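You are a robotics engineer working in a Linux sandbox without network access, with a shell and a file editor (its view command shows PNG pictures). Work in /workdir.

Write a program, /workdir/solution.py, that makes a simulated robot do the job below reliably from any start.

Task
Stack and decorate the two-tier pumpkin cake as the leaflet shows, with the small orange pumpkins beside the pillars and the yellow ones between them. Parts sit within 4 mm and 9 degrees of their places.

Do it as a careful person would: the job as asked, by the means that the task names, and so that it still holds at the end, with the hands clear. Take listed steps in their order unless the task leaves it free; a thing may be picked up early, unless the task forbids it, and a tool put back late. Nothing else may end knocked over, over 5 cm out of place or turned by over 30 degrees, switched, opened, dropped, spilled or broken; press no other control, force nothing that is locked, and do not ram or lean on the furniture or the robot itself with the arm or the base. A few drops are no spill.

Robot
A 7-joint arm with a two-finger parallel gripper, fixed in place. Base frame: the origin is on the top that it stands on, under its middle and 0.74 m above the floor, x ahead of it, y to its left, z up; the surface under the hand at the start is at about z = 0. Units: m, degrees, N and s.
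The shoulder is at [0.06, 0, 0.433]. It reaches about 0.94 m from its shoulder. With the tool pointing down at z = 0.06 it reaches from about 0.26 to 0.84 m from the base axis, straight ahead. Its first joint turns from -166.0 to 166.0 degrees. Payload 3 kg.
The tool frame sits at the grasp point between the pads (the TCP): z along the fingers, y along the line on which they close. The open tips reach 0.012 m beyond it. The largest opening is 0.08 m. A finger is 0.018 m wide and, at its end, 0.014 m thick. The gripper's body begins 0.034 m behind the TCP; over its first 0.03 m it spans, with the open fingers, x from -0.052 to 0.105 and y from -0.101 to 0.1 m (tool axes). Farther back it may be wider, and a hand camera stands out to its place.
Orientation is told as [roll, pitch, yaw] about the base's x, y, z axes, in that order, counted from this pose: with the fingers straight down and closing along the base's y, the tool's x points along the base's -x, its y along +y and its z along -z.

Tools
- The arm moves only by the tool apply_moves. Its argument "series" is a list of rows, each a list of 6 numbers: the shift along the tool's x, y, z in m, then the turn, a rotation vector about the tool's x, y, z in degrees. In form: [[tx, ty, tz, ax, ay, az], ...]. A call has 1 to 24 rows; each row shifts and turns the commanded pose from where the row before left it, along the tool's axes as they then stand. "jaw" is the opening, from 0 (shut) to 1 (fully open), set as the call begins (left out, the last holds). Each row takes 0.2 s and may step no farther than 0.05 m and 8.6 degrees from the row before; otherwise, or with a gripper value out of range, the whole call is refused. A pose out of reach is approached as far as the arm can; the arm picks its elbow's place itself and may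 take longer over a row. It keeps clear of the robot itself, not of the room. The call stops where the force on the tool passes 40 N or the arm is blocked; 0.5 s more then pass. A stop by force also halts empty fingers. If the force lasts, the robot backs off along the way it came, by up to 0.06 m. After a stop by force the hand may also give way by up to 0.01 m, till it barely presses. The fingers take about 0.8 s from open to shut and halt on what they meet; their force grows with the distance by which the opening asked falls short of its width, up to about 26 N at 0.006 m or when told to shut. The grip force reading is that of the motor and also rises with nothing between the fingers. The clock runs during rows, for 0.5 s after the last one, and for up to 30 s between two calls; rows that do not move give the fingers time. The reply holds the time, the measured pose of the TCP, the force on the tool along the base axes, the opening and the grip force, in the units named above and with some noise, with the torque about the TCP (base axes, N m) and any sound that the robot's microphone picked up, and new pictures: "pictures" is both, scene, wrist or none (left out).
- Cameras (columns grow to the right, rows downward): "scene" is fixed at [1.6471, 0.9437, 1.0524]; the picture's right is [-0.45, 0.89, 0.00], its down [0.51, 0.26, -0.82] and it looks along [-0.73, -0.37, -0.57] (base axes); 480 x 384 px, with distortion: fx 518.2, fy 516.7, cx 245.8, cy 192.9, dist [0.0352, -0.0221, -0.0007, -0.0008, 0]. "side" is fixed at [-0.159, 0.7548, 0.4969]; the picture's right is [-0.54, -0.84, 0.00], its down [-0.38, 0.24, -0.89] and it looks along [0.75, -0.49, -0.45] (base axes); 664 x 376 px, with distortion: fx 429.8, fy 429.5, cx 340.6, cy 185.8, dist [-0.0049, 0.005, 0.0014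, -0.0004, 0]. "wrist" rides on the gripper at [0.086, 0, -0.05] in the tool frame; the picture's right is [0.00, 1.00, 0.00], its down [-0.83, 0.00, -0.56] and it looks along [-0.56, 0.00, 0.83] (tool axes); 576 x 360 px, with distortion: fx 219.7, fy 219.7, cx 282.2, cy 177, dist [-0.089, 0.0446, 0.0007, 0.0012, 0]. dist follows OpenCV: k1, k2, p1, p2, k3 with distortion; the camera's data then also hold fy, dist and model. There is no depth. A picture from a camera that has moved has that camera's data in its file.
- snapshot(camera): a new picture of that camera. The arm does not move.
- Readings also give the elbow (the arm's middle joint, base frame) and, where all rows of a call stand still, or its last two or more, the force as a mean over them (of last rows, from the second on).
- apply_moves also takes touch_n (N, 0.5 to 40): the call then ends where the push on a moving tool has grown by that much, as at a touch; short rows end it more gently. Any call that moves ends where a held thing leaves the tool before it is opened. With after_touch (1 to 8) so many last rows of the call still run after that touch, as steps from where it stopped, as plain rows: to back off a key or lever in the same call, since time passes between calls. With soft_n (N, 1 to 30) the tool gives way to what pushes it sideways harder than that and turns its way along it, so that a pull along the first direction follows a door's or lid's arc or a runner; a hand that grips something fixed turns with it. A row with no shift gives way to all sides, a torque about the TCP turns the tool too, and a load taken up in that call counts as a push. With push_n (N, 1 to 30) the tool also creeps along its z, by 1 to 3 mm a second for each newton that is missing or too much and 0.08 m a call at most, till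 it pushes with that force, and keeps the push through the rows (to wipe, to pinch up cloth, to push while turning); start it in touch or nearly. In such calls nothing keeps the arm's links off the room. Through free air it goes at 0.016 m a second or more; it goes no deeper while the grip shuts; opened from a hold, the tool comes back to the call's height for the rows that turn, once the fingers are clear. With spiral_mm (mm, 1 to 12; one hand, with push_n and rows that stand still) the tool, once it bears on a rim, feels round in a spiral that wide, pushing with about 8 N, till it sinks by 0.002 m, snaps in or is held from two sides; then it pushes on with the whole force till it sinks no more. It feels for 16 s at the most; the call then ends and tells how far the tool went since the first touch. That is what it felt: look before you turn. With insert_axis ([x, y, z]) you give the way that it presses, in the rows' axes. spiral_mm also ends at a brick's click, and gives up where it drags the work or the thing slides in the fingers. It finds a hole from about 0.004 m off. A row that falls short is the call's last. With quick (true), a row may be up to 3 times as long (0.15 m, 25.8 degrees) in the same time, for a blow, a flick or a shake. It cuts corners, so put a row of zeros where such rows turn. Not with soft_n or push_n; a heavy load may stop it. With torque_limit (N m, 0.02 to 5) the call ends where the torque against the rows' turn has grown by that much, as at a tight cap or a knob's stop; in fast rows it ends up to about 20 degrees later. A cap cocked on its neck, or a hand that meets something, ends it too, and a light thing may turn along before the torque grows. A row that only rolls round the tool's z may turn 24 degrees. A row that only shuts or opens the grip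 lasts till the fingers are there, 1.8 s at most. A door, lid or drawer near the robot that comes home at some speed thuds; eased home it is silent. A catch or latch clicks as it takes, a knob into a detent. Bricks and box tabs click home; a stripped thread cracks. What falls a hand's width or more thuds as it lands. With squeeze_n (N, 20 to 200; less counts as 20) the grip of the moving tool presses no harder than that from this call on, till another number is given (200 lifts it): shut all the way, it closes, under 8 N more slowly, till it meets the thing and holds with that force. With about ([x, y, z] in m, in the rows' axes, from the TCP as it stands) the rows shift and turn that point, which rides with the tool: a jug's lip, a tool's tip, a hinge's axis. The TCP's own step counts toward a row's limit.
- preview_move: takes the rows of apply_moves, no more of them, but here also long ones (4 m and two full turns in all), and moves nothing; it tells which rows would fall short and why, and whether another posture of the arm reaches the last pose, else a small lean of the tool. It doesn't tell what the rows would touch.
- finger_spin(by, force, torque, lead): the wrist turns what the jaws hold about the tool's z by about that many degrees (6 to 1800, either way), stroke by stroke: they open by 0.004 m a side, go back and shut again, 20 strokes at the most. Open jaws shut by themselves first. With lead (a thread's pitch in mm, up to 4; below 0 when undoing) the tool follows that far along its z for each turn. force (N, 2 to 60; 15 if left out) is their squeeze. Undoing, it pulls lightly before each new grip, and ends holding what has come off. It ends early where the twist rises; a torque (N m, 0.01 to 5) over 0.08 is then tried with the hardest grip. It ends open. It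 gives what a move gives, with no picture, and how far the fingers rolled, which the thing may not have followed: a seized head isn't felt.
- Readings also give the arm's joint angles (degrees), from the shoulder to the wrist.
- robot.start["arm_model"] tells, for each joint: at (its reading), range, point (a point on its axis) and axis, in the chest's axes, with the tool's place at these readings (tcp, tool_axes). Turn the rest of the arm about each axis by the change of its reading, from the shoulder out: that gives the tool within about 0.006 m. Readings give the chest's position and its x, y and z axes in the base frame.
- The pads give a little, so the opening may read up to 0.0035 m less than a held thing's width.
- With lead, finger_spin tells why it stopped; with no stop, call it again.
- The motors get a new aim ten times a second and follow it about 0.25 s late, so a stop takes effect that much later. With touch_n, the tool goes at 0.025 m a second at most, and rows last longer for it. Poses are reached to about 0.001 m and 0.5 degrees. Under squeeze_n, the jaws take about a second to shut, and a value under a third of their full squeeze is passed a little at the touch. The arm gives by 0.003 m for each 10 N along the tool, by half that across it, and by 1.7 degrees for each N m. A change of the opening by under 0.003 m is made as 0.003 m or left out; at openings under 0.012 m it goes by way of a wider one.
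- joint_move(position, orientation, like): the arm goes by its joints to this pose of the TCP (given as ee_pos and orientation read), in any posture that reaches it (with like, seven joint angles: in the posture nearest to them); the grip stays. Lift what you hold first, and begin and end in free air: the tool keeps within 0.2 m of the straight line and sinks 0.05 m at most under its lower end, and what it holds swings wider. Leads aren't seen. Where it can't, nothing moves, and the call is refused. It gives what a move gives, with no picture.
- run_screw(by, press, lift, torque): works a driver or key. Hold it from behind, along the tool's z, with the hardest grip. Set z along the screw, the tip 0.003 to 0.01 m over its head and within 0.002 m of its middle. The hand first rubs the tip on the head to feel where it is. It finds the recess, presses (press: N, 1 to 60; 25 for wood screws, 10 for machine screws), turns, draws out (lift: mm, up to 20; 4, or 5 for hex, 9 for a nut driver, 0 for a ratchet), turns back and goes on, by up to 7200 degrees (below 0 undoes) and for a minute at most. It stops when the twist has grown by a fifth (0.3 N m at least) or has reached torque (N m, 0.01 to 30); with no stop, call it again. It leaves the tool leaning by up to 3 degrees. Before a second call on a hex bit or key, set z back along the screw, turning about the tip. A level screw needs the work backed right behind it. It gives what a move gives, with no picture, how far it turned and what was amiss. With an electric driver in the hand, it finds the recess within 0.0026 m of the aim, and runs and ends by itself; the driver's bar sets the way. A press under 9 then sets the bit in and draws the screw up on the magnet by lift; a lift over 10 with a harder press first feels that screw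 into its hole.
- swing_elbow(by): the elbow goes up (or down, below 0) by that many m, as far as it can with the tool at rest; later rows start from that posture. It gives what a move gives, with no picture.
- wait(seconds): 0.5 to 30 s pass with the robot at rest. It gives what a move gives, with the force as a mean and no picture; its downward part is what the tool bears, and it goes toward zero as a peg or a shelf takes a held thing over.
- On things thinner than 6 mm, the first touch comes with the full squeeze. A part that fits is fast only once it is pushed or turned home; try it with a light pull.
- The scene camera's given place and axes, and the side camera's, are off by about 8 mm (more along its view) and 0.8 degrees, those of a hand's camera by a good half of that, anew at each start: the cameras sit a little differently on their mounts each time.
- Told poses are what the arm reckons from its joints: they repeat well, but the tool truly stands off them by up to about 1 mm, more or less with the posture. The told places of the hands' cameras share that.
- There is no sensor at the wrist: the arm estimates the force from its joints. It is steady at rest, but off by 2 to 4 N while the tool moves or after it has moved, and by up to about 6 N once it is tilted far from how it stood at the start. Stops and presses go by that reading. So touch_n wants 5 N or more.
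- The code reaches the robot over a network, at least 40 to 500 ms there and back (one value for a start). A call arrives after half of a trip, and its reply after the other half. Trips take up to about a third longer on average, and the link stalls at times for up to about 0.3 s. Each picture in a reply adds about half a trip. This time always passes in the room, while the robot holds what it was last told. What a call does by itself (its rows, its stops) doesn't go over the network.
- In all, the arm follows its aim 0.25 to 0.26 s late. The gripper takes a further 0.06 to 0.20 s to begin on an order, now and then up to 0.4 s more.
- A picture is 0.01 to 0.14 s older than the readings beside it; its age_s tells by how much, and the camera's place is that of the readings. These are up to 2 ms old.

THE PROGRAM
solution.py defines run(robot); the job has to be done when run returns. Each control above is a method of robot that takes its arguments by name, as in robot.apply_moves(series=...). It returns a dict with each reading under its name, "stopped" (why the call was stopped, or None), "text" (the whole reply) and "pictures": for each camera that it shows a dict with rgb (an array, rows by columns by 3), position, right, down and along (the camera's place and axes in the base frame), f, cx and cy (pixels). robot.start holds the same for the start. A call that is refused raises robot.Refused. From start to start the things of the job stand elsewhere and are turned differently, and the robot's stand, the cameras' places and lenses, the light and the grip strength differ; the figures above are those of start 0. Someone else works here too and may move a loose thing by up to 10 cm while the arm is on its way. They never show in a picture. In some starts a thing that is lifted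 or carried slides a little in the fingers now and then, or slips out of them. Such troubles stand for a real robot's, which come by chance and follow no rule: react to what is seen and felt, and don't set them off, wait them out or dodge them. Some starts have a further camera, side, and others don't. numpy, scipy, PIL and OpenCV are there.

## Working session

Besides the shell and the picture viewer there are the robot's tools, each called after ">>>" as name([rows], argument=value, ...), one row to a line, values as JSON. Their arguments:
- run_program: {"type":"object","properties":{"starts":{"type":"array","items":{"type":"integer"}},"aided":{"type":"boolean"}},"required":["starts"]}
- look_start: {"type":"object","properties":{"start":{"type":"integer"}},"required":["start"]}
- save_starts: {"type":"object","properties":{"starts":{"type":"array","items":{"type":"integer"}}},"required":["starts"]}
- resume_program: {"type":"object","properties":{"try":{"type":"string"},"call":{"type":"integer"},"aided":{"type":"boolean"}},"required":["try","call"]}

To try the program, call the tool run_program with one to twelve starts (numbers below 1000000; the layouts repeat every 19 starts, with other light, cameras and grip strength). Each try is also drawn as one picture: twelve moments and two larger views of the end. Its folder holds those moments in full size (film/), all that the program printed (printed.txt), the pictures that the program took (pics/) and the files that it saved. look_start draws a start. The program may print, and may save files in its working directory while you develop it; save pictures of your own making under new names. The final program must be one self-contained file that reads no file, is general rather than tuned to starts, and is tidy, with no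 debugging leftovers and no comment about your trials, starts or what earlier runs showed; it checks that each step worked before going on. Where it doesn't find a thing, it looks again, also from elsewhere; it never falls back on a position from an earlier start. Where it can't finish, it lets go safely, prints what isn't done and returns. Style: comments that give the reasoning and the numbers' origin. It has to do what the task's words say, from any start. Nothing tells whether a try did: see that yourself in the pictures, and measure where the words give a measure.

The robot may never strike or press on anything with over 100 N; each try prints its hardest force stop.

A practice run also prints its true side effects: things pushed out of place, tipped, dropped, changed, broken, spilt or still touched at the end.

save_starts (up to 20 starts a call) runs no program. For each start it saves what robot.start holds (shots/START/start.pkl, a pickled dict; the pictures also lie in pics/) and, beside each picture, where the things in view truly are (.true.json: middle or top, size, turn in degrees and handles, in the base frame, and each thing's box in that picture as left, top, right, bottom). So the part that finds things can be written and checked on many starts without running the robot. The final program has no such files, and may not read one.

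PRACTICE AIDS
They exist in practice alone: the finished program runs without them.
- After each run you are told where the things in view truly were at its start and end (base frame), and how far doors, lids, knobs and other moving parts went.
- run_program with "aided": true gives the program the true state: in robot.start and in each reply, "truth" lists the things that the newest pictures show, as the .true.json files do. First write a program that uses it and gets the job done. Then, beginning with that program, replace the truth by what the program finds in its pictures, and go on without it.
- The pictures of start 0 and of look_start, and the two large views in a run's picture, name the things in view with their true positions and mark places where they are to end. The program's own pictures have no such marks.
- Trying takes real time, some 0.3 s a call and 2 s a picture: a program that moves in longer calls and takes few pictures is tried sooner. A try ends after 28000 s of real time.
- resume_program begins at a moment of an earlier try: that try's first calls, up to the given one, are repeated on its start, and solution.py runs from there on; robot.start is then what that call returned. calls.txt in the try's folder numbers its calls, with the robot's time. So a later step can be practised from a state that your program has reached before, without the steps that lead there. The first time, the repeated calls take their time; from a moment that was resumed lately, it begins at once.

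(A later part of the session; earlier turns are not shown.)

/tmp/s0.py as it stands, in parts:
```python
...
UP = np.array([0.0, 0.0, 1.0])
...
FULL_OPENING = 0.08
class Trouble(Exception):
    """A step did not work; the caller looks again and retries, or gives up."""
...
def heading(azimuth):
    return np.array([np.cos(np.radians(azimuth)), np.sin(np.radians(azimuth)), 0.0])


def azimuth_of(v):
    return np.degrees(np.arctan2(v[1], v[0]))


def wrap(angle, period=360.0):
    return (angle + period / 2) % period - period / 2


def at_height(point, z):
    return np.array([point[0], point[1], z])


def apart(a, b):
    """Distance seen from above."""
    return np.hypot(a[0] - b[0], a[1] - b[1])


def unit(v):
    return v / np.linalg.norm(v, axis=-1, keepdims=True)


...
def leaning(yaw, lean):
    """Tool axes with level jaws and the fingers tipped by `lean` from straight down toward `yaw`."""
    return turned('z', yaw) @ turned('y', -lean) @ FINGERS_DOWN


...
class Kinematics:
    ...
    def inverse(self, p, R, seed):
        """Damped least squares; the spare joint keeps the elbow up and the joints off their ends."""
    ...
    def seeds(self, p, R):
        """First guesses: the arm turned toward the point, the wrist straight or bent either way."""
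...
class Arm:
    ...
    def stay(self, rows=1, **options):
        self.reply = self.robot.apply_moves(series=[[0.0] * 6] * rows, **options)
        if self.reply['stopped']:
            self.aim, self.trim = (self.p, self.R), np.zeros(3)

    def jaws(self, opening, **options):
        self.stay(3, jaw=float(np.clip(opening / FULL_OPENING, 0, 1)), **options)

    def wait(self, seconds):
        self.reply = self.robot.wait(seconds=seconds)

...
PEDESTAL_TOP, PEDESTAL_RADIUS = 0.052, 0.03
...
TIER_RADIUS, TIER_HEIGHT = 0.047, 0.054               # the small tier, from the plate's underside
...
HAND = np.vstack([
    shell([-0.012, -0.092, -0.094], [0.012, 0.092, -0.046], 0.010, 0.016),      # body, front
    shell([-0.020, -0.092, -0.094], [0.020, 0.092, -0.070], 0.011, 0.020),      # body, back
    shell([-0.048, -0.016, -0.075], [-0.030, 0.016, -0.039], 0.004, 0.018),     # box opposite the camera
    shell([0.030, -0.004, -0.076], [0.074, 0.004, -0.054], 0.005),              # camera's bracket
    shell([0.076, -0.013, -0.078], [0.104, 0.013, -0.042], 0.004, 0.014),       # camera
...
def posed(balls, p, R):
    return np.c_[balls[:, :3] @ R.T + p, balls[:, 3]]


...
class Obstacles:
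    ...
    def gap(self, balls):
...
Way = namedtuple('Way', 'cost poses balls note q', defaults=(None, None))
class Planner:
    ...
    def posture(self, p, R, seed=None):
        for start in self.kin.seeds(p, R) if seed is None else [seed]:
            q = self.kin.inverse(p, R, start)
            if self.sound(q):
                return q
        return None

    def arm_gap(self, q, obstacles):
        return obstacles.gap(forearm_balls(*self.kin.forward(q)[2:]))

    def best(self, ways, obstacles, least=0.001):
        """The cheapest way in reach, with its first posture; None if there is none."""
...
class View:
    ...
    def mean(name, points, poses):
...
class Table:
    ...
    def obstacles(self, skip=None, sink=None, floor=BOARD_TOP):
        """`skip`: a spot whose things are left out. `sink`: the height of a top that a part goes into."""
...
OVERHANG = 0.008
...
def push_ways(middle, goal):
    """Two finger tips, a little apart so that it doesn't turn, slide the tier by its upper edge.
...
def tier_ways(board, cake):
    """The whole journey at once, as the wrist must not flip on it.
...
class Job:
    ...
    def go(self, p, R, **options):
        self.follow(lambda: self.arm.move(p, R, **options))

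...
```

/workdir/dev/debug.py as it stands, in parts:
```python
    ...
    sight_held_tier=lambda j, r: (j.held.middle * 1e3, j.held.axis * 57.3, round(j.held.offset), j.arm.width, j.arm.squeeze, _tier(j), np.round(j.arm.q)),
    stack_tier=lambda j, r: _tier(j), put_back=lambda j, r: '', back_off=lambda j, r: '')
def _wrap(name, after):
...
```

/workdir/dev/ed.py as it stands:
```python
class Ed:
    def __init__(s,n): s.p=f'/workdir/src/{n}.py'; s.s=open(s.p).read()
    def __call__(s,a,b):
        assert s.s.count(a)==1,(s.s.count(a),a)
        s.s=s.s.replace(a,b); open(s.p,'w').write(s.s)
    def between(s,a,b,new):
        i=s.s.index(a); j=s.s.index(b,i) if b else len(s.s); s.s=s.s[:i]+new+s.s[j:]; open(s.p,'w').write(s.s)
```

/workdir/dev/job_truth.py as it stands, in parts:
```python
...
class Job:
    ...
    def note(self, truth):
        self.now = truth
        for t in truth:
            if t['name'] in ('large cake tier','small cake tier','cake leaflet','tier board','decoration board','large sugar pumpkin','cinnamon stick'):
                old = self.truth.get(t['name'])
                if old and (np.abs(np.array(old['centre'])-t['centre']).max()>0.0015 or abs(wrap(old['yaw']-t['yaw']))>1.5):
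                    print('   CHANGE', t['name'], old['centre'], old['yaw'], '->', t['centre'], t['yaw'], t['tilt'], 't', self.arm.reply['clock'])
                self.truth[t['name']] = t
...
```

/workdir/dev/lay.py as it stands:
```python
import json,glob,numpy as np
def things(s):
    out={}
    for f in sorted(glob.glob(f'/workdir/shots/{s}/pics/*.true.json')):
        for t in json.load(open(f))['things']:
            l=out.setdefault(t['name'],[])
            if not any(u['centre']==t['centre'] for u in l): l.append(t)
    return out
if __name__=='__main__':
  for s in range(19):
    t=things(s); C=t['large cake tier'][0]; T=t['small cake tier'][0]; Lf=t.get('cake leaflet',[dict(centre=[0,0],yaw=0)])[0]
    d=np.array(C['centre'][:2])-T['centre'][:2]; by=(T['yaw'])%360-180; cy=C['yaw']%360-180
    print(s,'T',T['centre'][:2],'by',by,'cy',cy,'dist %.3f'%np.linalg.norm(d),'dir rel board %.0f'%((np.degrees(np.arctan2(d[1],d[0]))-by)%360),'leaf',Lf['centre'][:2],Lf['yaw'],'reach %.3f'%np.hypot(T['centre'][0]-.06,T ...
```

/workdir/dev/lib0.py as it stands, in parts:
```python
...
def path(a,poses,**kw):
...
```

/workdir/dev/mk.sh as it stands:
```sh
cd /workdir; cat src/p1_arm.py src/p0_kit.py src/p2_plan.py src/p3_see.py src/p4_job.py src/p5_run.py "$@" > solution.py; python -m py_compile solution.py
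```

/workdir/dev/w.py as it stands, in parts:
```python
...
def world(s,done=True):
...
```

```bash
cd /workdir; cat src/p3_see.py
```

```text
# ------------------------------------------------------------------------------------ seeing

def ramp(x, low, high):
    return np.clip((x - low) / (high - low), 0, 1)


def circle(radius, z, count=12):
    a = np.linspace(0, 2 * np.pi, count, endpoint=False)
    return np.c_[radius * np.cos(a), radius * np.sin(a), np.full(count, z)]


class View:
    """A picture as maps of colour and shade, blank where `hidden` (groups of balls) is in the way.

    Colours are judged by warmth, (R - B) / (R + B), which doesn't change with the light's
    strength: blue boards -0.3, white 0.05, icing 0.15, wood 0.3, sponge 0.5, sugar pumpkins 0.65.
    """

    def __init__(self, picture, mount=np.zeros(6), hidden=()):
        self.told = np.array(picture['position']), np.array([picture[k] for k in ('right', 'down', 'along')]).T
        self.focal, self.centre = np.array([picture['f'], picture['fy']]), np.array([picture['cx'], picture['cy']])
        self.distortion = np.array(picture['dist'], float)
        self.remount(mount)
        rgb = cv2.GaussianBlur(picture['rgb'].astype(np.float32), (0, 0), 0.6) + 2
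        for balls in hidden:
            corners = (balls[:, None, :3] + balls[:, None, 3:] * np.vstack([self.axes.T, -self.axes.T])).reshape(-1, 3)
            outline = self.pixels(corners)
            outline = outline[np.isfinite(outline[:, 0])].astype(np.int32)
            if len(outline):
                cv2.fillConvexPoly(rgb, cv2.convexHull(outline), (np.nan,) * 3)
        red, green, blue = np.moveaxis(rgb, 2, 0)
        grey, warmth = rgb.mean(axis=2), (red - blue) / (red + blue)
        neutral = ramp(warmth, -0.12, -0.04) * ramp(warmth, 0.28, 0.21)
        self.maps = {
            'blue': ramp(warmth, -0.05, -0.15), 'warm': ramp(warmth, 0.02, 0.14),
            'vivid': ramp(warmth, 0.40, 0.50), 'neutral': neutral,
            'pale': neutral * ramp(grey / np.nanpercentile(grey, 85), 0.5, 0.7),
            'red': ramp(green / red, 0.72, 0.60),               # orange 0.5, sponge 0.55, yellow 0.8
            'shade': -np.log(grey) / 0.5,                       # a hole is at least 0.5 darker in the log
            # Linear in the picture's values, so that a blurred edge stays in its place.
            'gloom': -grey, 'sugar': 0.6 * red - blue * 1.4, 'cinnamon': red - blue, 'bluish': blue - red,
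            'sponge': red * 0.7 - green}

    def remount(self, mount):
        """`mount`: how far the camera sits off its told place and axes (rad), in its own axes."""
        origin, axes = self.told
        self.origin, self.axes = origin + axes @ mount[:3], axes @ Rotation.from_rotvec(mount[3:]).as_matrix()

    def pixels(self, points):
        """Column and row; NaN behind the camera and far outside the lens's field."""
        local = (np.asarray(points) - self.origin) @ self.axes
        depth = np.where(local[..., 2] > 0.4 * np.linalg.norm(local, axis=-1), local[..., 2], np.nan)
        x, y = local[..., 0] / depth, local[..., 1] / depth
        k1, k2, p1, p2, k3 = self.distortion
        rr = x * x + y * y
        k = 1 + rr * (k1 + rr * (k2 + rr * k3))
        return np.stack([x * k + 2 * p1 * x * y + p2 * (rr + 2 * x * x),
                         y * k + p1 * (rr + 2 * y * y) + 2 * p2 * x * y], axis=-1) * self.focal + self.centre

    def read(self, name, pixels):
        pixels = np.nan_to_num(pixels, nan=-9.0)
        return map_coordinates(self.maps[name], [pixels[..., 1], pixels[..., 0]], order=1, cval=np.nan)


# A pattern is a list of terms: the map is to be higher by `enough` on the inner points than on the
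# outer ones. A point is (x, y, z) from the thing's foot, and then, for the outlines of round things,
# an offset (level, upward) across the line of sight.
Term = namedtuple('Term', 'map inner outer enough', defaults=(None, 1.0))


def across(z, radius, count=10):
    """Points on a circle that faces the camera."""
    return np.c_[np.zeros((count, 2)), np.full(count, z), circle(radius, 0, count)[:, :2]]


def along(heights, offsets=(0.0,)):
    """Points on an upright line, or to both sides of it."""
    return np.array([[0, 0, z, s, 0] for z in heights for s in offsets])


def match(view, pattern, poses):
    """How well the pattern fits at each pose (x, y, yaw), from 0 to 1: the product of its terms."""
    scores = np.ones(len(poses))

    def mean(name, points, poses):
        c, s = np.cos(np.radians(poses[:, 2:])), np.sin(np.radians(poses[:, 2:]))
        x, y, z = points[:, :3].T
        world = np.stack([poses[:, :1] + c * x - s * y, poses[:, 1:2] + s * x + c * y, z + 0 * c], axis=-1)
        if points.shape[1] == 5:
            sight = unit(world - view.origin)
            level = unit(np.cross(sight, UP) + 1e-9)
            world = world + points[:, 3:4] * level + points[:, 4:5] * np.cross(level, sight)
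        values = view.read(name, view.pixels(world))
        seen = np.isfinite(values).sum(axis=1)
        return np.where(seen >= 0.3 * len(points), np.nansum(values, axis=1) / seen.clip(1), np.nan)

    for name, inner, outer, enough in pattern:
        alive = np.flatnonzero(scores > 0.05)
        for some in np.array_split(alive, len(alive) // 4000 + 1):
            contrast = mean(name, inner, poses[some]) - (0 if outer is None else mean(name, outer, poses[some]))
            scores[some] *= np.tanh(1.5 * np.nan_to_num(contrast).clip(0) / enough) / np.tanh(1.5)
    return scores


def grid(middle, reach, step, yaws=(0.0,)):
    ticks = np.arange(-round(reach / step), round(reach / step) + 1) * step
    return np.stack(np.meshgrid(middle[0] + ticks, middle[1] + ticks, yaws), axis=-1).reshape(-1, 3)


def search(view, pattern, poses, step, turn=0.0, least=0.25, spacing=0.03, count=1):
    """The best poses that lie `spacing` apart, each refined; a list of (place, yaw, score)."""
    scores, found = match(view, pattern, poses), []
    while len(found) < count and len(scores) and scores.max() > 0.6 * least:
        pose = poses[scores.argmax()]
        scores[np.hypot(*(poses[:, :2] - pose[:2]).T) < spacing] = 0
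        for fraction in (0.5, 0.25):
            near = grid(pose, 2 * fraction * step, fraction * step, pose[2] + np.unique(turn * fraction * np.arange(-2, 3)))
            fits = match(view, pattern, near)
            pose = near[fits > 0.98 * fits.max() - 1e-9].mean(axis=0)
        if fits.max() > least:
            found.append((at_height(pose, 0), pose[2], fits.max()))
    return sorted(found, key=lambda f: -f[2])


def fit_edges(view, name, outline, spreads, span):
    """Moves a model till its edges lie where the map falls most steeply outward.

    outline(x) gives pixels and outward normals for the offsets x, whose likely sizes are `spreads`.
    Returns x and the share of the edge points that found their edge, or (None, 0).
    """
    spreads = np.array(spreads)
    x = np.zeros(len(spreads))
    for span in (span, min(span, 3.0), 2.0):
        pixels, normals = outline(x)
        steps = np.arange(-span - 1.5, span + 1.6, 0.25)
        profiles = view.read(name, pixels[:, None] + steps[:, None] * normals[:, None])
        seen = np.isfinite(profiles).all(axis=1)
        if seen.sum() < 0.4 * len(seen):
            return None, 0.0
        falls = -gaussian_filter1d(profiles[seen], 2, order=1)[:, 6:-6]
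        peaks = falls.max(axis=1)
        top = (falls - 0.7 * peaks[:, None]).clip(0) * (np.abs(np.arange(falls.shape[1]) - falls.argmax(axis=1)[:, None]) < 8)
        offsets = top @ steps[6:-6] / (top.sum(axis=1) + 1e-9)
        clear = peaks > max(0.6, 0.2 * np.median(peaks))        # 0.6 a quarter pixel is twice the grain
        slopes = np.stack([((outline(x + 0.1 * s)[0] - pixels) * normals).sum(axis=1)[seen] / 0.1
                           for s in np.diag(spreads)], axis=1)
        change, tolerance = np.zeros(len(x)), span
        for _ in range(8):
            weights = clear / (1 + ((offsets - slopes @ change) / tolerance) ** 2) ** 2 / 0.5 ** 2
            change = np.linalg.solve(slopes.T * weights @ slopes + np.eye(len(x)),
                                     slopes.T * weights @ offsets - x / spreads)
            tolerance = max(1.0, 0.7 * tolerance)
        x = x + change * spreads
    return x, np.mean(clear & (np.abs(offsets - slopes @ change) < 1.2))


def edge_normals(pixels, beside, beyond):
    """Outward normals, given a second pixel on each edge and one outside it."""
    normals = unit((beside - pixels) @ [[0, 1], [-1, 0]])
    return normals * np.sign((normals * (beyond - pixels)).sum(axis=1, keepdims=True))


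COMPASS = circle(1, 0, 28)[:, :2]


def fit_body(view, name, cloud, moves, spread):
    """The outline of a convex body, which may be off by `spread` along each of the vectors `moves`.

    Returns the shift, or None if the picture doesn't show that outline there in about its size.
    """
    pixels = view.pixels(cloud)
    if not np.isfinite(pixels).all():
        return None
    extremes = cloud[(pixels @ COMPASS.T).argmax(axis=0)]
    size = np.ptp(pixels, axis=0).min() / 2
    scale = view.focal[0] / np.linalg.norm(cloud.mean(axis=0) - view.origin)
    x, share = fit_edges(view, name, lambda x: (view.pixels(extremes + x[1:] @ moves) + x[0] * COMPASS, COMPASS),
                         [1.0] + [spread] * len(moves), np.clip(spread * scale, 2.0, max(2.5, size)))
    return x[1:] @ moves if share > 0.65 and abs(x[0]) < 0.8 + 0.15 * size else None


LEVEL = np.eye(3)[:2]


def fit_hole(view, middle, radius, spread=0.002):
    """A dark round hole near `middle`, at that height."""
    shift = fit_body(view, 'gloom', middle + circle(radius, 0, 72), LEVEL, spread)
    return None if shift is None else middle + shift


def find_hole(view, middle, radius, reach):
    pattern = [Term('shade', circle(0.4 * radius, middle[2], 5), circle(radius + 0.0018, middle[2]))]
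    for place, _, _ in search(view, pattern, grid(middle, reach, radius / 2), radius / 2, least=0.55):
        return fit_hole(view, at_height(place, middle[2]), radius)
    return None


# ------------------------------------------------------------------------- finding the things

def belly(kind):
    """The height of a pumpkin's middle in its holder, and half its height without the stem."""
    top = kind.top - (0.004 if kind is not LARGE else 0.0)
    return (kind.holder + top) / 2, (top - kind.holder) / 2


def part_cloud(kind):
    """What gives a part's outline, as it stands in its holder, and the map that shows it."""
    if kind is PILLAR:
        return 'gloom', circle(PILLAR_MOUTH, kind.top, 72)
    if kind is STICK:
        return 'cinnamon', np.vstack([circle(kind.radius, z, 48) for z in (kind.holder, kind.top)])
    middle, half = belly(kind)
    return 'sugar', np.vstack([circle(kind.radius * np.cos(a), middle + half * np.sin(a), 48)
                               for a in np.linspace(-1.5, 1.5, 25)])


def part_pattern(kind):
    if kind is PILLAR:
        shaft = np.linspace(0.05, 0.11, 4)
        return [Term('shade', circle(0.002, kind.top, 4), circle(0.0065, kind.top, 8)),
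                Term('neutral', along(shaft), along(shaft, (-0.012, 0.012))),
                Term('blue', circle(0.016, kind.holder - 0.008, 8), None, 0.6)]
    if kind is STICK:
        return [Term('warm', along((0.038, 0.044, 0.05), (-0.001, 0.001)), across(0.044, 0.011)),
                Term('blue', along((0.035, 0.045), (-0.008, 0.008)))]
    middle = belly(kind)[0]
    return [Term('vivid', across(middle, 0.65 * kind.radius), across(middle, 1.3 * kind.radius))]


def find_parts(view, kind, poses, count):
    """Parts of that shape in their holders; a list of (kind, place)."""
    name, cloud = part_cloud(kind)
    found = []
    for place, _, _ in search(view, part_pattern(kind), poses, 0.003, least=0.75, spacing=0.02, count=count + 2):
        shift = fit_body(view, name, cloud + place, LEVEL, 0.003)
        if shift is None or any(apart(place + shift, other) < 0.015 for _, other in found):
            continue
        if kind in (ORANGE, YELLOW):
            skin = view.pixels(place + shift + circle(0.008, belly(kind)[0] + 0.005))
            found.append((ORANGE if np.nanmedian(view.read('red', skin)) > 0.5 else YELLOW, place + shift))
        else:
            found.append((kind, place + shift))
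    return found[:count]


def on_blue(view, poses):
    """The poses that have a blue board around them."""
    return poses[match(view, [Term('blue', circle(0.03, BOARD_TOP, 8))], poses) > 0.3]


CAKE_PATTERN = [Term('pale', np.vstack([circle(r, CAKE_TOP) for r in (0.06, 0.095)]), circle(0.122, CAKE_TOP, 24)),
                Term('vivid', circle(0.115, 0.004, 24), None, 0.3)]     # the gold board shows on the near side
TIER_PATTERN = [Term('pale', circle(0.03, PEDESTAL_TOP + TIER_HEIGHT, 8)),
                Term('pale', circle(0.061, PEDESTAL_TOP + PLATE_THICKNESS, 16), circle(0.08, PEDESTAL_TOP, 16), 0.7),
                Term('blue', circle(0.09, 0.03, 16), None, 0.6)]


def cake_marks(filled):
    """The dark round marks of the large tier: (place, height, radius) of empty holes and pillar mouths."""
    return [(p, PILLAR_TOP, PILLAR_MOUTH) if p in filled else (p, CAKE_TOP, PILLAR_HOLE if p.kind is PILLAR else PICK_HOLE)
            for p in PLACES if p.kind is PILLAR or p not in filled]


def sight_marks(view, cake, filled, reach=0.004):
    """Where the picture shows those marks: {place: point}."""
    points = {place: find_hole(view, at_height(cake.hole(place), z), radius, reach) for place, z, radius in cake_marks(filled)}
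    return {place: point for place, point in points.items() if point is not None}


def find_cake(view, near, reach, filled):
    """The large tier: roughly by its outline, then by its marks and the pumpkins on it."""
    unturned = Disc(np.zeros(3), 0.0)
    marks = [(at_height(unturned.hole(place), z), radius) for place, z, radius in cake_marks(filled)]
    pattern = [Term('shade', np.vstack([p + circle(0.4 * r, 0, round(r / 0.0015)) for p, r in marks]),
                    np.vstack([p + circle(r + 0.002, 0, round(r / 0.001)) for p, r in marks]))]
    pumpkins = [unturned.hole(place) + 0.01 * UP for place in filled if place.kind is not PILLAR]
    if pumpkins:
        pattern.append(Term('vivid', np.vstack([p + circle(0.006, 0, 4) for p in pumpkins])))
    for rough, _, _ in search(view, CAKE_PATTERN[:1], grid(near, reach, 0.008), 0.008, least=0.5):
        for middle, yaw, _ in search(view, pattern, grid(rough, 0.015, 0.003, np.arange(0, 360, 4)), 0.003, 4):
            seen = sight_marks(view, Disc(middle, yaw), filled, 0.006)
            if len(seen) >= 3:
                fit = least_squares(lambda x: np.ravel([(Disc(at_height(x, 0), x[2]).hole(place) - p)[:2] * 1e3
                                                        for place, p in seen.items()]), [*middle[:2], yaw], loss='soft_l1')
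                return Disc(at_height(fit.x, 0), fit.x[2])
    return None


def find_tier(view, near, reach):
    """The small tier on its pedestal, seen from above: roughly by its plate, then by its hole."""
    for rough, _, _ in search(view, TIER_PATTERN, grid(near, reach, 0.008), 0.008, least=0.7):
        hole = find_hole(view, at_height(rough, PEDESTAL_TOP + TIER_HEIGHT), PICK_HOLE, 0.014)
        return None if hole is None else at_height(hole, 0)
    return None


def calibrate(views, cakes, filled):
    """The camera's mount and the cake's pose that explain the marks in all views, and the misfit.

    `cakes`: the cake as each view shows it. The mount is told to about 5 mm and 0.5 degrees, each
    pose is off by about 0.4 mm on its own, and a mark is found to 0.15 pixels.
    """
    sightings = []
    for view, cake in zip(views, cakes):
        marks = sight_marks(view, cake._replace(yaw=cakes[0].yaw + wrap(cake.yaw - cakes[0].yaw, 120)), filled, 0.007)
        sightings.append((list(marks), [p[2] for p in marks.values()], view.pixels(list(marks.values()))))

    def errors(x):
        disc, parts = Disc(at_height(x[6:8], 0), x[8]), [x[:3] / 0.005, x[3:6] / 0.008, x[9:] / 0.0004]
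        for view, (places, heights, pixels), own in zip(views, sightings, x[9:].reshape(-1, 3)):
            view.remount(x[:6])
            points = np.array([at_height(disc.hole(p), z) for p, z in zip(places, heights)])
            parts.append((view.pixels(points + own) - pixels).ravel() / 0.15)
        return np.concatenate(parts)

    x = np.r_[np.zeros(6), cakes[0].middle[:2], cakes[0].yaw, np.zeros(3 * len(views))]
    fit = least_squares(errors, x, x_scale=np.r_[[0.001] * 8, 0.3, [0.001] * 3 * len(views)], loss='soft_l1', f_scale=2)
    return fit.x[:6], Disc(at_height(fit.x[6:8], 0), fit.x[8]), np.percentile(np.abs(fit.fun), 85)


def fit_tier(view, middle, axis, squashed=0.0):
    """The small tier seen from the side, by its layers, within 5 mm and 6 degrees of the guess.

    Returns the middle of its underside, its axis and the share of its height lost in a grip, or None.
    """
    to_camera = view.origin - middle
    front = unit(to_camera - (to_camera @ axis) * axis)
    frame = np.array([front, np.cross(axis, front), axis])
    tangent = np.arccos(min(1.0, TIER_RADIUS / (to_camera @ front)))
    # (angle from the front, height, 1 or -1 where the edge faces up or down and 0 on the silhouette)
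    edges = np.array([(a, z, s) for z, s in CREAM_EDGES for a in 0.8 * tangent * np.linspace(-1, 1, 7)]
                     + [(s * tangent, z, 0) for z in SPONGE_HEIGHTS for s in (-1, 1)])
    angle, height, upward = edges.T[:, :, None]
    radial = np.c_[np.cos(angle), np.sin(angle), 0 * angle]
    steps = 0, np.where(upward, np.cross(UP, radial), UP), np.where(upward, upward * UP, radial)
    span = max(2.0, 0.004 * view.focal[0] / (np.linalg.norm(to_camera) - TIER_RADIUS / 2))

    def axes(x):
        return Rotation.from_rotvec([x[3], x[4], 0]).as_matrix().T @ frame

    def outline(x):
        points = TIER_RADIUS * radial + (height - (squashed + x[5]) * (height - TIER_HEIGHT / 2)) * UP
        pixels, beside, beyond = (view.pixels(guess + x[:3] + (points + 0.001 * step) @ axes(x)) for step in steps)
        return pixels, edge_normals(pixels, beside, beyond)

    best, least = None, 0.75
    for guess in middle + 0.004 * np.vstack([np.zeros(3), frame[::-1], -frame[::-1]]):
        x, share = fit_edges(view, 'sponge', outline, [0.004] * 3 + [0.08] * 2 + [0.001 + squashed / 4], span)
        if share > least:
            best, least = (guess + x[:3], axes(x)[2], squashed + x[5]), share
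    return best


def board_edges(margin, count):
    """Points `margin` outside the tier board's edges, from its pedestal, and their outward normals."""
    (x0, y0), (x1, y1) = TIER_BOARD
    xs, ys = np.linspace(x0 + 0.02, x1 - 0.02, count), np.linspace(y0 + 0.02, y1 - 0.02, count)
    rows = np.array([(x, y, 0, 0, s, 0) for y, s in ((y0, -1), (y1, 1)) for x in xs]
                    + [(x, y, 0, s, 0, 0) for x, s in ((x0, -1), (x1, 1)) for y in ys])
    return rows[:, :3] + margin * rows[:, 3:] + BOARD_TOP * UP, rows[:, 3:]


def find_board(view, near):
    """The pedestal's place, and the azimuth from there toward the pillars' end of the board."""
    pattern = [Term('blue', board_edges(-0.012, 10)[0], board_edges(0.016, 10)[0])]
    for middle, yaw, _ in search(view, pattern, grid(near, 0.016, 0.008, np.arange(0, 360, 4)), 0.008, 4, least=0.6):
        points, normals = board_edges(0.0, 14)
        facing = normals @ turned('z', yaw).T @ (view.origin - middle) > (points * normals).sum(axis=1)
        points[facing, 2] = 0.0         # where the board's side shows, the blue ends on the table

        def outline(x):
            pixels, beside, beyond = (view.pixels(middle + at_height(x, 0) + (points + step) @ turned('z', yaw + x[2]).T)
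                                      for step in (0, 0.001 * np.cross(normals, UP), 0.001 * normals))
            return pixels, edge_normals(pixels, beside, beyond)

        x, share = fit_edges(view, 'bluish', outline, [0.005, 0.005, 2.0], 6.0)
        if share > 0.6:
            return Pose(middle + at_height(x, 0), yaw + x[2])
    return None


def on_leaflet(across, up):
    """Points on the leaflet's face, from the middle of its lower edge; it leans back along x."""
    return np.array([[s * np.sin(np.radians(LEAFLET_LEAN)), y, s * np.cos(np.radians(LEAFLET_LEAN))]
                     for y in across for s in up])


def find_leaflet(view, middle, near=None, least=0.8):
    """The middle of the leaflet's lower edge and its yaw. It is white on wood and faces the cake."""
    half, heights = LEAFLET_SIZE[0] / 2, np.linspace(0.02, 0.16, 6)
    row = np.linspace(-half + 0.02, half - 0.02, 16)
    pattern = [Term('neutral', on_leaflet(row, [0.014]), on_leaflet(row, [0]) - [0.014, 0, 0]),
               Term('neutral', on_leaflet([0.014 - half, half - 0.014], heights),
                    on_leaflet([-0.016 - half, half + 0.016], heights))]
    if near:
        poses = grid(near.middle, 0.036, 0.012, near.yaw + np.arange(-8, 9, 4))
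    else:
        poses = grid(middle, 0.33, 0.012, np.arange(-32, 33, 4))
        poses[:, 2] += azimuth_of(poses[:, :2].T - middle[:2, None])
    for foot, yaw, _ in search(view, pattern, poses, 0.012, 4, least=least):
        return Pose(foot, yaw)
    return None


def blue_patches(view, middle):
    """The two boards that flank the cake, each as the points of the table that it covers."""
    poses = grid(middle, 0.5, 0.02)
    side = round(len(poses) ** 0.5)
    blue = view.read('blue', view.pixels(poses + BOARD_TOP * UP)).reshape(side, side) > 0.5
    count, labels = cv2.connectedComponents(cv2.dilate(blue.astype(np.uint8), np.ones((2, 2))))
    patches = [poses[((labels == label) & blue).ravel()] for label in range(1, count)]
    patches = [p for p in patches if len(p) > 25 and apart(p.mean(axis=0), middle) < 0.45]
    return sorted(patches, key=len)[-2:]


def stands_in(view, kind, hole):
    """Whether the picture shows the part where it is when fully sunk into that hole."""
    rise = hole[2] - kind.sunk - kind.foot
    if kind is PILLAR:
        return find_hole(view, at_height(hole, kind.top + rise), PILLAR_MOUTH, 0.003) is not None
    if kind is STICK:
        heights = kind.top + rise - np.array([0.003, 0.008, 0.013])
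        pattern = [Term('shade', along(heights, (-0.001, 0.001)), along(heights, (-0.008, 0.008)))]
    else:
        middle = belly(kind)[0] + rise
        pattern = [Term('vivid', across(middle, 0.65 * kind.radius), None),
                   Term('sugar', across(middle, 0.75 * kind.radius), across(middle, 1.3 * kind.radius), 40.0)]
    return bool(search(view, pattern, grid(hole, 0.002, 0.002), 0.001, least=0.7))
```

```bash
cd /workdir; sh dev/mk.sh; cat dev/lib.py | head -20; cat > dev/t5.py <<'EOF'
import sys,time; sys.path.insert(0,'/workdir/dev')
from w import *
for s in map(int,sys.argv[1:]):
    w,pl=world(s); ob=w.obstacles(skip=w.board.middle,floor=-0.01)
    way=pl.best(tier_ways(w.board,w.cake),ob,0.0005)
    az=way.note.azimuth; goal=w.board.middle+OVERHANG*heading(az); ob=w.obstacles(); o=[]
    for pw in push_ways(w.tier,goal):
        g=min(ob.gap(posed(b,*p)) for p,b in zip(pw.poses,pw.balls))
        qs=[pl.posture(*p) for p in pw.poses]
        o.append('%3.0f %s'%(g*1e3,''.join('x' if q is None else '.' for q in qs)+' %3.0f'%min([pl.arm_gap(q,ob)*1e3 for q in qs if q is not None]+[99])))
    print(s,w.board.middle.round(3)[:2],'%.0f %.0f'%(wrap(az-w.board.yaw),az%360),'|'.join(o),flush=True)
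EOF
python dev/t5.py 14 17 0 1 5 10
```

```text
import sys,time,warnings
exec(''.join(open(f'/workdir/src/{n}.py').read() for n in ('p1_arm','p0_kit','p2_plan','p3_see','p4_job')))
from data import *
np.set_printoptions(suppress=True,precision=2,linewidth=200)
def fingers(d):
    f=np.vstack([FINGER,[[x,y,-0.046,0.003] for x in(-0.009,0.009) for y in (0.014,0.03)]])+[0,d['w']/2,0,0.0015]
    return [posed(f*[1,s,1,1],d['ee_pos'],d['R']) for s in (1,-1)]
def V(d,mount=np.zeros(6)): return View(d,mount,fingers(d) if 'w' in d else ())
def T(d,name): return [t for t in d['truth'] if t['name']==name]
M=pickle.load(open('/workdir/dev/mounts.pkl','rb'))
NM={'pillar':'cake pillar','orange pumpkin':'small sugar pumpkin','yellow pumpkin':'small sugar pumpkin','large pumpkin':'large sugar pumpkin','cinnamon stick':'cinnamon stick'}
KIND={k.name:k for k in (PILLAR,ORANGE,YELLOW,LARGE,STICK)}
def patch(d,v,P,r=30,k=3,text=''):
    u=v.pixels(P); im=up(cv2.getRectSubPix(bgr(d),(2*r,2*r),tuple(map(float,u))),k); cv2.drawMarker(im,(r*k,r*k),(0,255,0),0,8,1)
    cv2.putText(im,text,(2,12),0,0.45,(0,0,255),1); return im
14 [0.82 0.24] 120 234  26 xxxxx  99| 17 xxxxx  99| 19 xxxxx  99|  3 .x...  96| 12 xxxxx  99| -5 .....  87
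17 [0.81 0.2 ] 120 225  26 xxxxx  99| 17 .x...  99| 19 xxxxx  99|  3 .....  94| 12 xxxxx  99| -5 .....  85
0 [0.76 0.21] 120 213  26 .....  99| 17 .....  99| 19 .....  90|  3 .....  91| 12 .....  76| -5 .....  80
1 [ 0.68 -0.42] 120 170  26 .....  99| 17 .....  99| 19 .....  91|  3 .....  93| 12 .....  77| -5 .....  84
5 [0.78 0.21] 120 211  26 .....  99| 17 .....  99| 19 .....  90|  3 .....  91| 12 .....  76| -5 .....  79
10 [0.74 0.23] 136 214  26 .....  99| 17 .....  99| 19 .....  90|  3 .....  91| 12 .....  76| -5 .....  80
```

```bash
cd /workdir; cat > dev/t6.py <<'EOF'
import sys,time; sys.path.insert(0,'/workdir/dev')
from w import *
w,pl=world(14); print(pl.kin.low,pl.kin.high)
for az in (200,210,220,234,250):
    goal=w.board.middle+OVERHANG*heading(az); o=[]
    for pw in list(push_ways(w.tier,goal)):
        p,R=pw.poses[1]; q=pl.kin.inverse(p,R,pl.kin.seeds(p,R)[0])
        o.append('-' if q is None else str(np.round(q).astype(int)))
    print(az,*o)
EOF
python dev/t6.py
```

```text
[-164.  -99. -164.    6. -164.  -33. -209.] [164.  99. 164. 174. 164. 179. 119.]
200 - - - - [  17   79    1   47    1   26 -184] [17 79  0 47  2 26 -5]
210 - - - - [  15   79    6   47    3   27 -198] [ 18  79   1  47  11  27 -21]
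220 - - - - [  10   80   17   47   -5   29 -207] [ 18  79   1  47  19  30 -37]
234 - - - - - [ 18  78   1  46  27  36 -55]
250 - - - - [ 19  78  -2  44  35  45 106] [ 18  78   0  44  32  44 -73]
```

```bash
cd /workdir; cat > dev/_e.py <<'EOF'
from ed import Ed
e=Ed('p4_job')
e.between('def push_ways','# The tier comes down tilted','''def push_ways(middle, goal):
    """Two finger tips, a little apart so that it doesn't turn, slide the tier by its upper edge.

    The hand leans over the tier, as its far side is out of the upright hand's reach. Where the
    wrist is at its end, the hand may stand askew by less than the angle of friction (19 degrees).
    """
    ahead = unit(at_height(goal - middle, 0))
    for lean, flip, skew in itertools.product((12, 20, 24, 28, 34), (0, 1), (0, 8, -8, 16, -16)):
        facing = azimuth_of(ahead) + skew
        R = leaning(facing + 180 * flip, (2 * flip - 1) * lean)
        flank = 0.0083 * np.sign(R[2, 0]) * R[:, 0]     # half a finger's width, less what the gap swallows
        end = at_height(goal - TIER_RADIUS * heading(facing), PEDESTAL_TOP + TIER_HEIGHT) + flank
        behind = end - (apart(goal, middle) + 0.009) * ahead
        poses = [behind + 0.05 * UP, behind, end, end - 0.008 * ahead, behind + 0.05 * UP]
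        yield Way(lean / 40 + abs(skew) / 20, [(p, R) for p in poses], [HAND] * len(poses))


''')
EOF
cd dev; python _e.py; cd ..; cat > dev/t5.py <<'EOF'
import sys,time; sys.path.insert(0,'/workdir/dev')
from w import *
for s in map(int,sys.argv[1:]):
    w,pl=world(s); ob=w.obstacles(skip=w.board.middle,floor=-0.01)
    way=pl.best(tier_ways(w.board,w.cake),ob,0.0005)
    az=way.note.azimuth; goal=w.board.middle+OVERHANG*heading(az); ob=w.obstacles(); o=[]
    for d in (0,30,-30,90,180,270):
        pw=pl.best(push_ways(goal-0.008*heading(az+d),goal),ob)
        if pw is None: o.append('none'); continue
        R=pw.poses[0][1]; o.append('l%.0f s%.0f c%.1f'%(np.degrees(np.arcsin(R[2,0])),wrap(azimuth_of(R[:,1])-90-az-d,180),pw.cost))
    print(s,'%.0f %.0f'%(wrap(az-w.board.yaw),az%360),' | '.join(o),flush=True)
EOF
python dev/t5.py $(seq 0 18)
```

```text
0 120 213 l-12 s0 c0.4 | l-12 s0 c0.3 | l-12 s-0 c0.4 | l12 s0 c0.3 | l12 s0 c0.3 | l-12 s0 c0.4
1 120 170 l-12 s0 c0.4 | l-12 s-0 c0.4 | l-12 s0 c0.4 | l-12 s-0 c0.4 | l12 s0 c0.3 | l12 s-0 c0.4
2 129 214 l-12 s0 c0.4 | l-12 s0 c0.4 | l-12 s-0 c0.4 | l12 s-0 c0.3 | l12 s0 c0.3 | l-12 s-0 c0.4
3 120 215 l-12 s-0 c0.3 | l-12 s0 c0.4 | l-12 s-0 c0.3 | l12 s-0 c0.3 | l12 s-0 c0.3 | l-12 s-0 c0.3
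4 123 213 l-12 s0 c0.3 | l-12 s0 c0.4 | l-12 s-0 c0.3 | l12 s0 c0.3 | l12 s0 c0.3 | l-12 s0 c0.3
5 120 211 l-12 s0 c0.4 | l-12 s-0 c0.4 | l-12 s0 c0.3 | l12 s0 c0.3 | l12 s0 c0.4 | l-12 s0 c0.3
6 120 213 l-12 s0 c0.4 | l-12 s0 c0.4 | l-12 s-0 c0.4 | l12 s0 c0.4 | l12 s0 c0.3 | l12 s0 c0.4
7 120 221 l-12 s-0 c0.4 | l-12 s0 c0.4 | l-12 s0 c0.4 | l12 s-0 c0.3 | l12 s-0 c0.3 | l-12 s-0 c0.4
8 129 213 l-12 s0 c0.3 | l-12 s0 c0.4 | l-12 s-0 c0.3 | l12 s0 c0.3 | l12 s0 c0.3 | l-12 s0 c0.3
9 120 161 l-12 s0 c0.3 | l-12 s0 c0.4 | l-12 s-0 c0.3 | l12 s0 c0.3 | l12 s0 c0.3 | l-12 s0 c0.3
10 136 214 l-12 s0 c0.3 | l-12 s0 c0.4 | l-12 s-0 c0.3 | l12 s-0 c0.3 | l12 s0 c0.3 | l-12 s-0 c0.3
11 120 221 l-12 s-0 c0.4 | l-12 s0 c0.4 | l-12 s0 c0.4 | l12 s-0 c0.3 | l12 s-0 c0.3 | l-12 s-0 c0.4
12 120 209 l-12 s-0 c0.4 | l-12 s-0 c0.4 | l-12 s0 c0.4 | l12 s0 c0.3 | l12 s0 c0.3 | l-12 s0 c0.4
13 129 215 l-12 s-0 c0.3 | l-12 s0 c0.4 | l-12 s-0 c0.3 | l12 s-0 c0.3 | l12 s-0 c0.3 | l-12 s-0 c0.3
14 120 234 l28 s16 c1.7 | l20 s0 c0.6 | l24 s-0 c0.8 | l12 s0 c0.4 | l12 s0 c0.4 | l20 s0 c0.7
15 120 224 l-12 s-0 c0.4 | l-12 s0 c0.4 | l-12 s-0 c0.4 | l12 s-0 c0.4 | l12 s-0 c0.3 | l-12 s0 c0.4
16 120 215 l-12 s-0 c0.4 | l-12 s0 c0.4 | l-12 s-0 c0.4 | l12 s-0 c0.3 | l12 s-0 c0.3 | l-12 s-0 c0.4
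17 120 225 l-12 s16 c1.2 | l-12 s-0 c0.4 | l20 s-0 c0.6 | l12 s-0 c0.3 | l12 s0 c0.3 | l-12 s-0 c0.4
18 120 211 l-12 s0 c0.4 | l-12 s-0 c0.4 | l-12 s0 c0.4 | l12 s0 c0.4 | l12 s0 c0.3 | l12 s0 c0.4
```

```bash
cd /workdir; cat > dev/_e.py <<'EOF'
from ed import Ed
e=Ed('p4_job')
e("SANDWICH = 0.045       # the opening at which the cake pushes back with about 6 N; 7 N would dent it",
"""# The cake pushes back with 0.7 N for each mm under 53.5 mm and dents from 7 N on; with less than
# 3 N the tier's weight levers it out of the grip. This opening gives about 4.5 N.
SANDWICH, SANDWICH_FORCE = 0.047, 3.0""")
e=Ed('p5_run')
e("self.held is None or self.arm.squeeze > 2","self.held is None or self.arm.squeeze > 1")
e.between('    def close_on_tier','    def take_tier','''    def firm_up(self, opening):
        """The cake may give way under the pad; then the jaws follow by their least step, 3 mm."""
        arm = self.arm
        for tighter in (opening - 0.003, opening - 0.006, None):
            arm.wait(1.0)
            forces = []
            for _ in range(4):      # a single reading is off by up to 0.7 N
                arm.stay()
                forces.append(arm.squeeze)
            if np.mean(forces) > SANDWICH_FORCE:
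                return
            if tighter:
                arm.jaws(tighter)
        raise Trouble('the small tier is not in the fingers')

    def close_on_tier(self, pose):
        """squeeze_n makes the jaws slow: they start with the last step and meet the cake once the arm rests."""
        self.go(*pose, jaw=SANDWICH / FULL_OPENING, squeeze_n=20)
        self.firm_up(SANDWICH)

''')
EOF
cd dev; python _e.py; cd ..; sed -i "s/    stack_tier=lambda j, r: _tier(j),/    firm_up=lambda j, r, *a: (j.arm.width, j.arm.squeeze), stack_tier=lambda j, r: _tier(j),/" dev/debug.py; sh dev/mk.sh dev/debug.py
```

```text
(no output)
```

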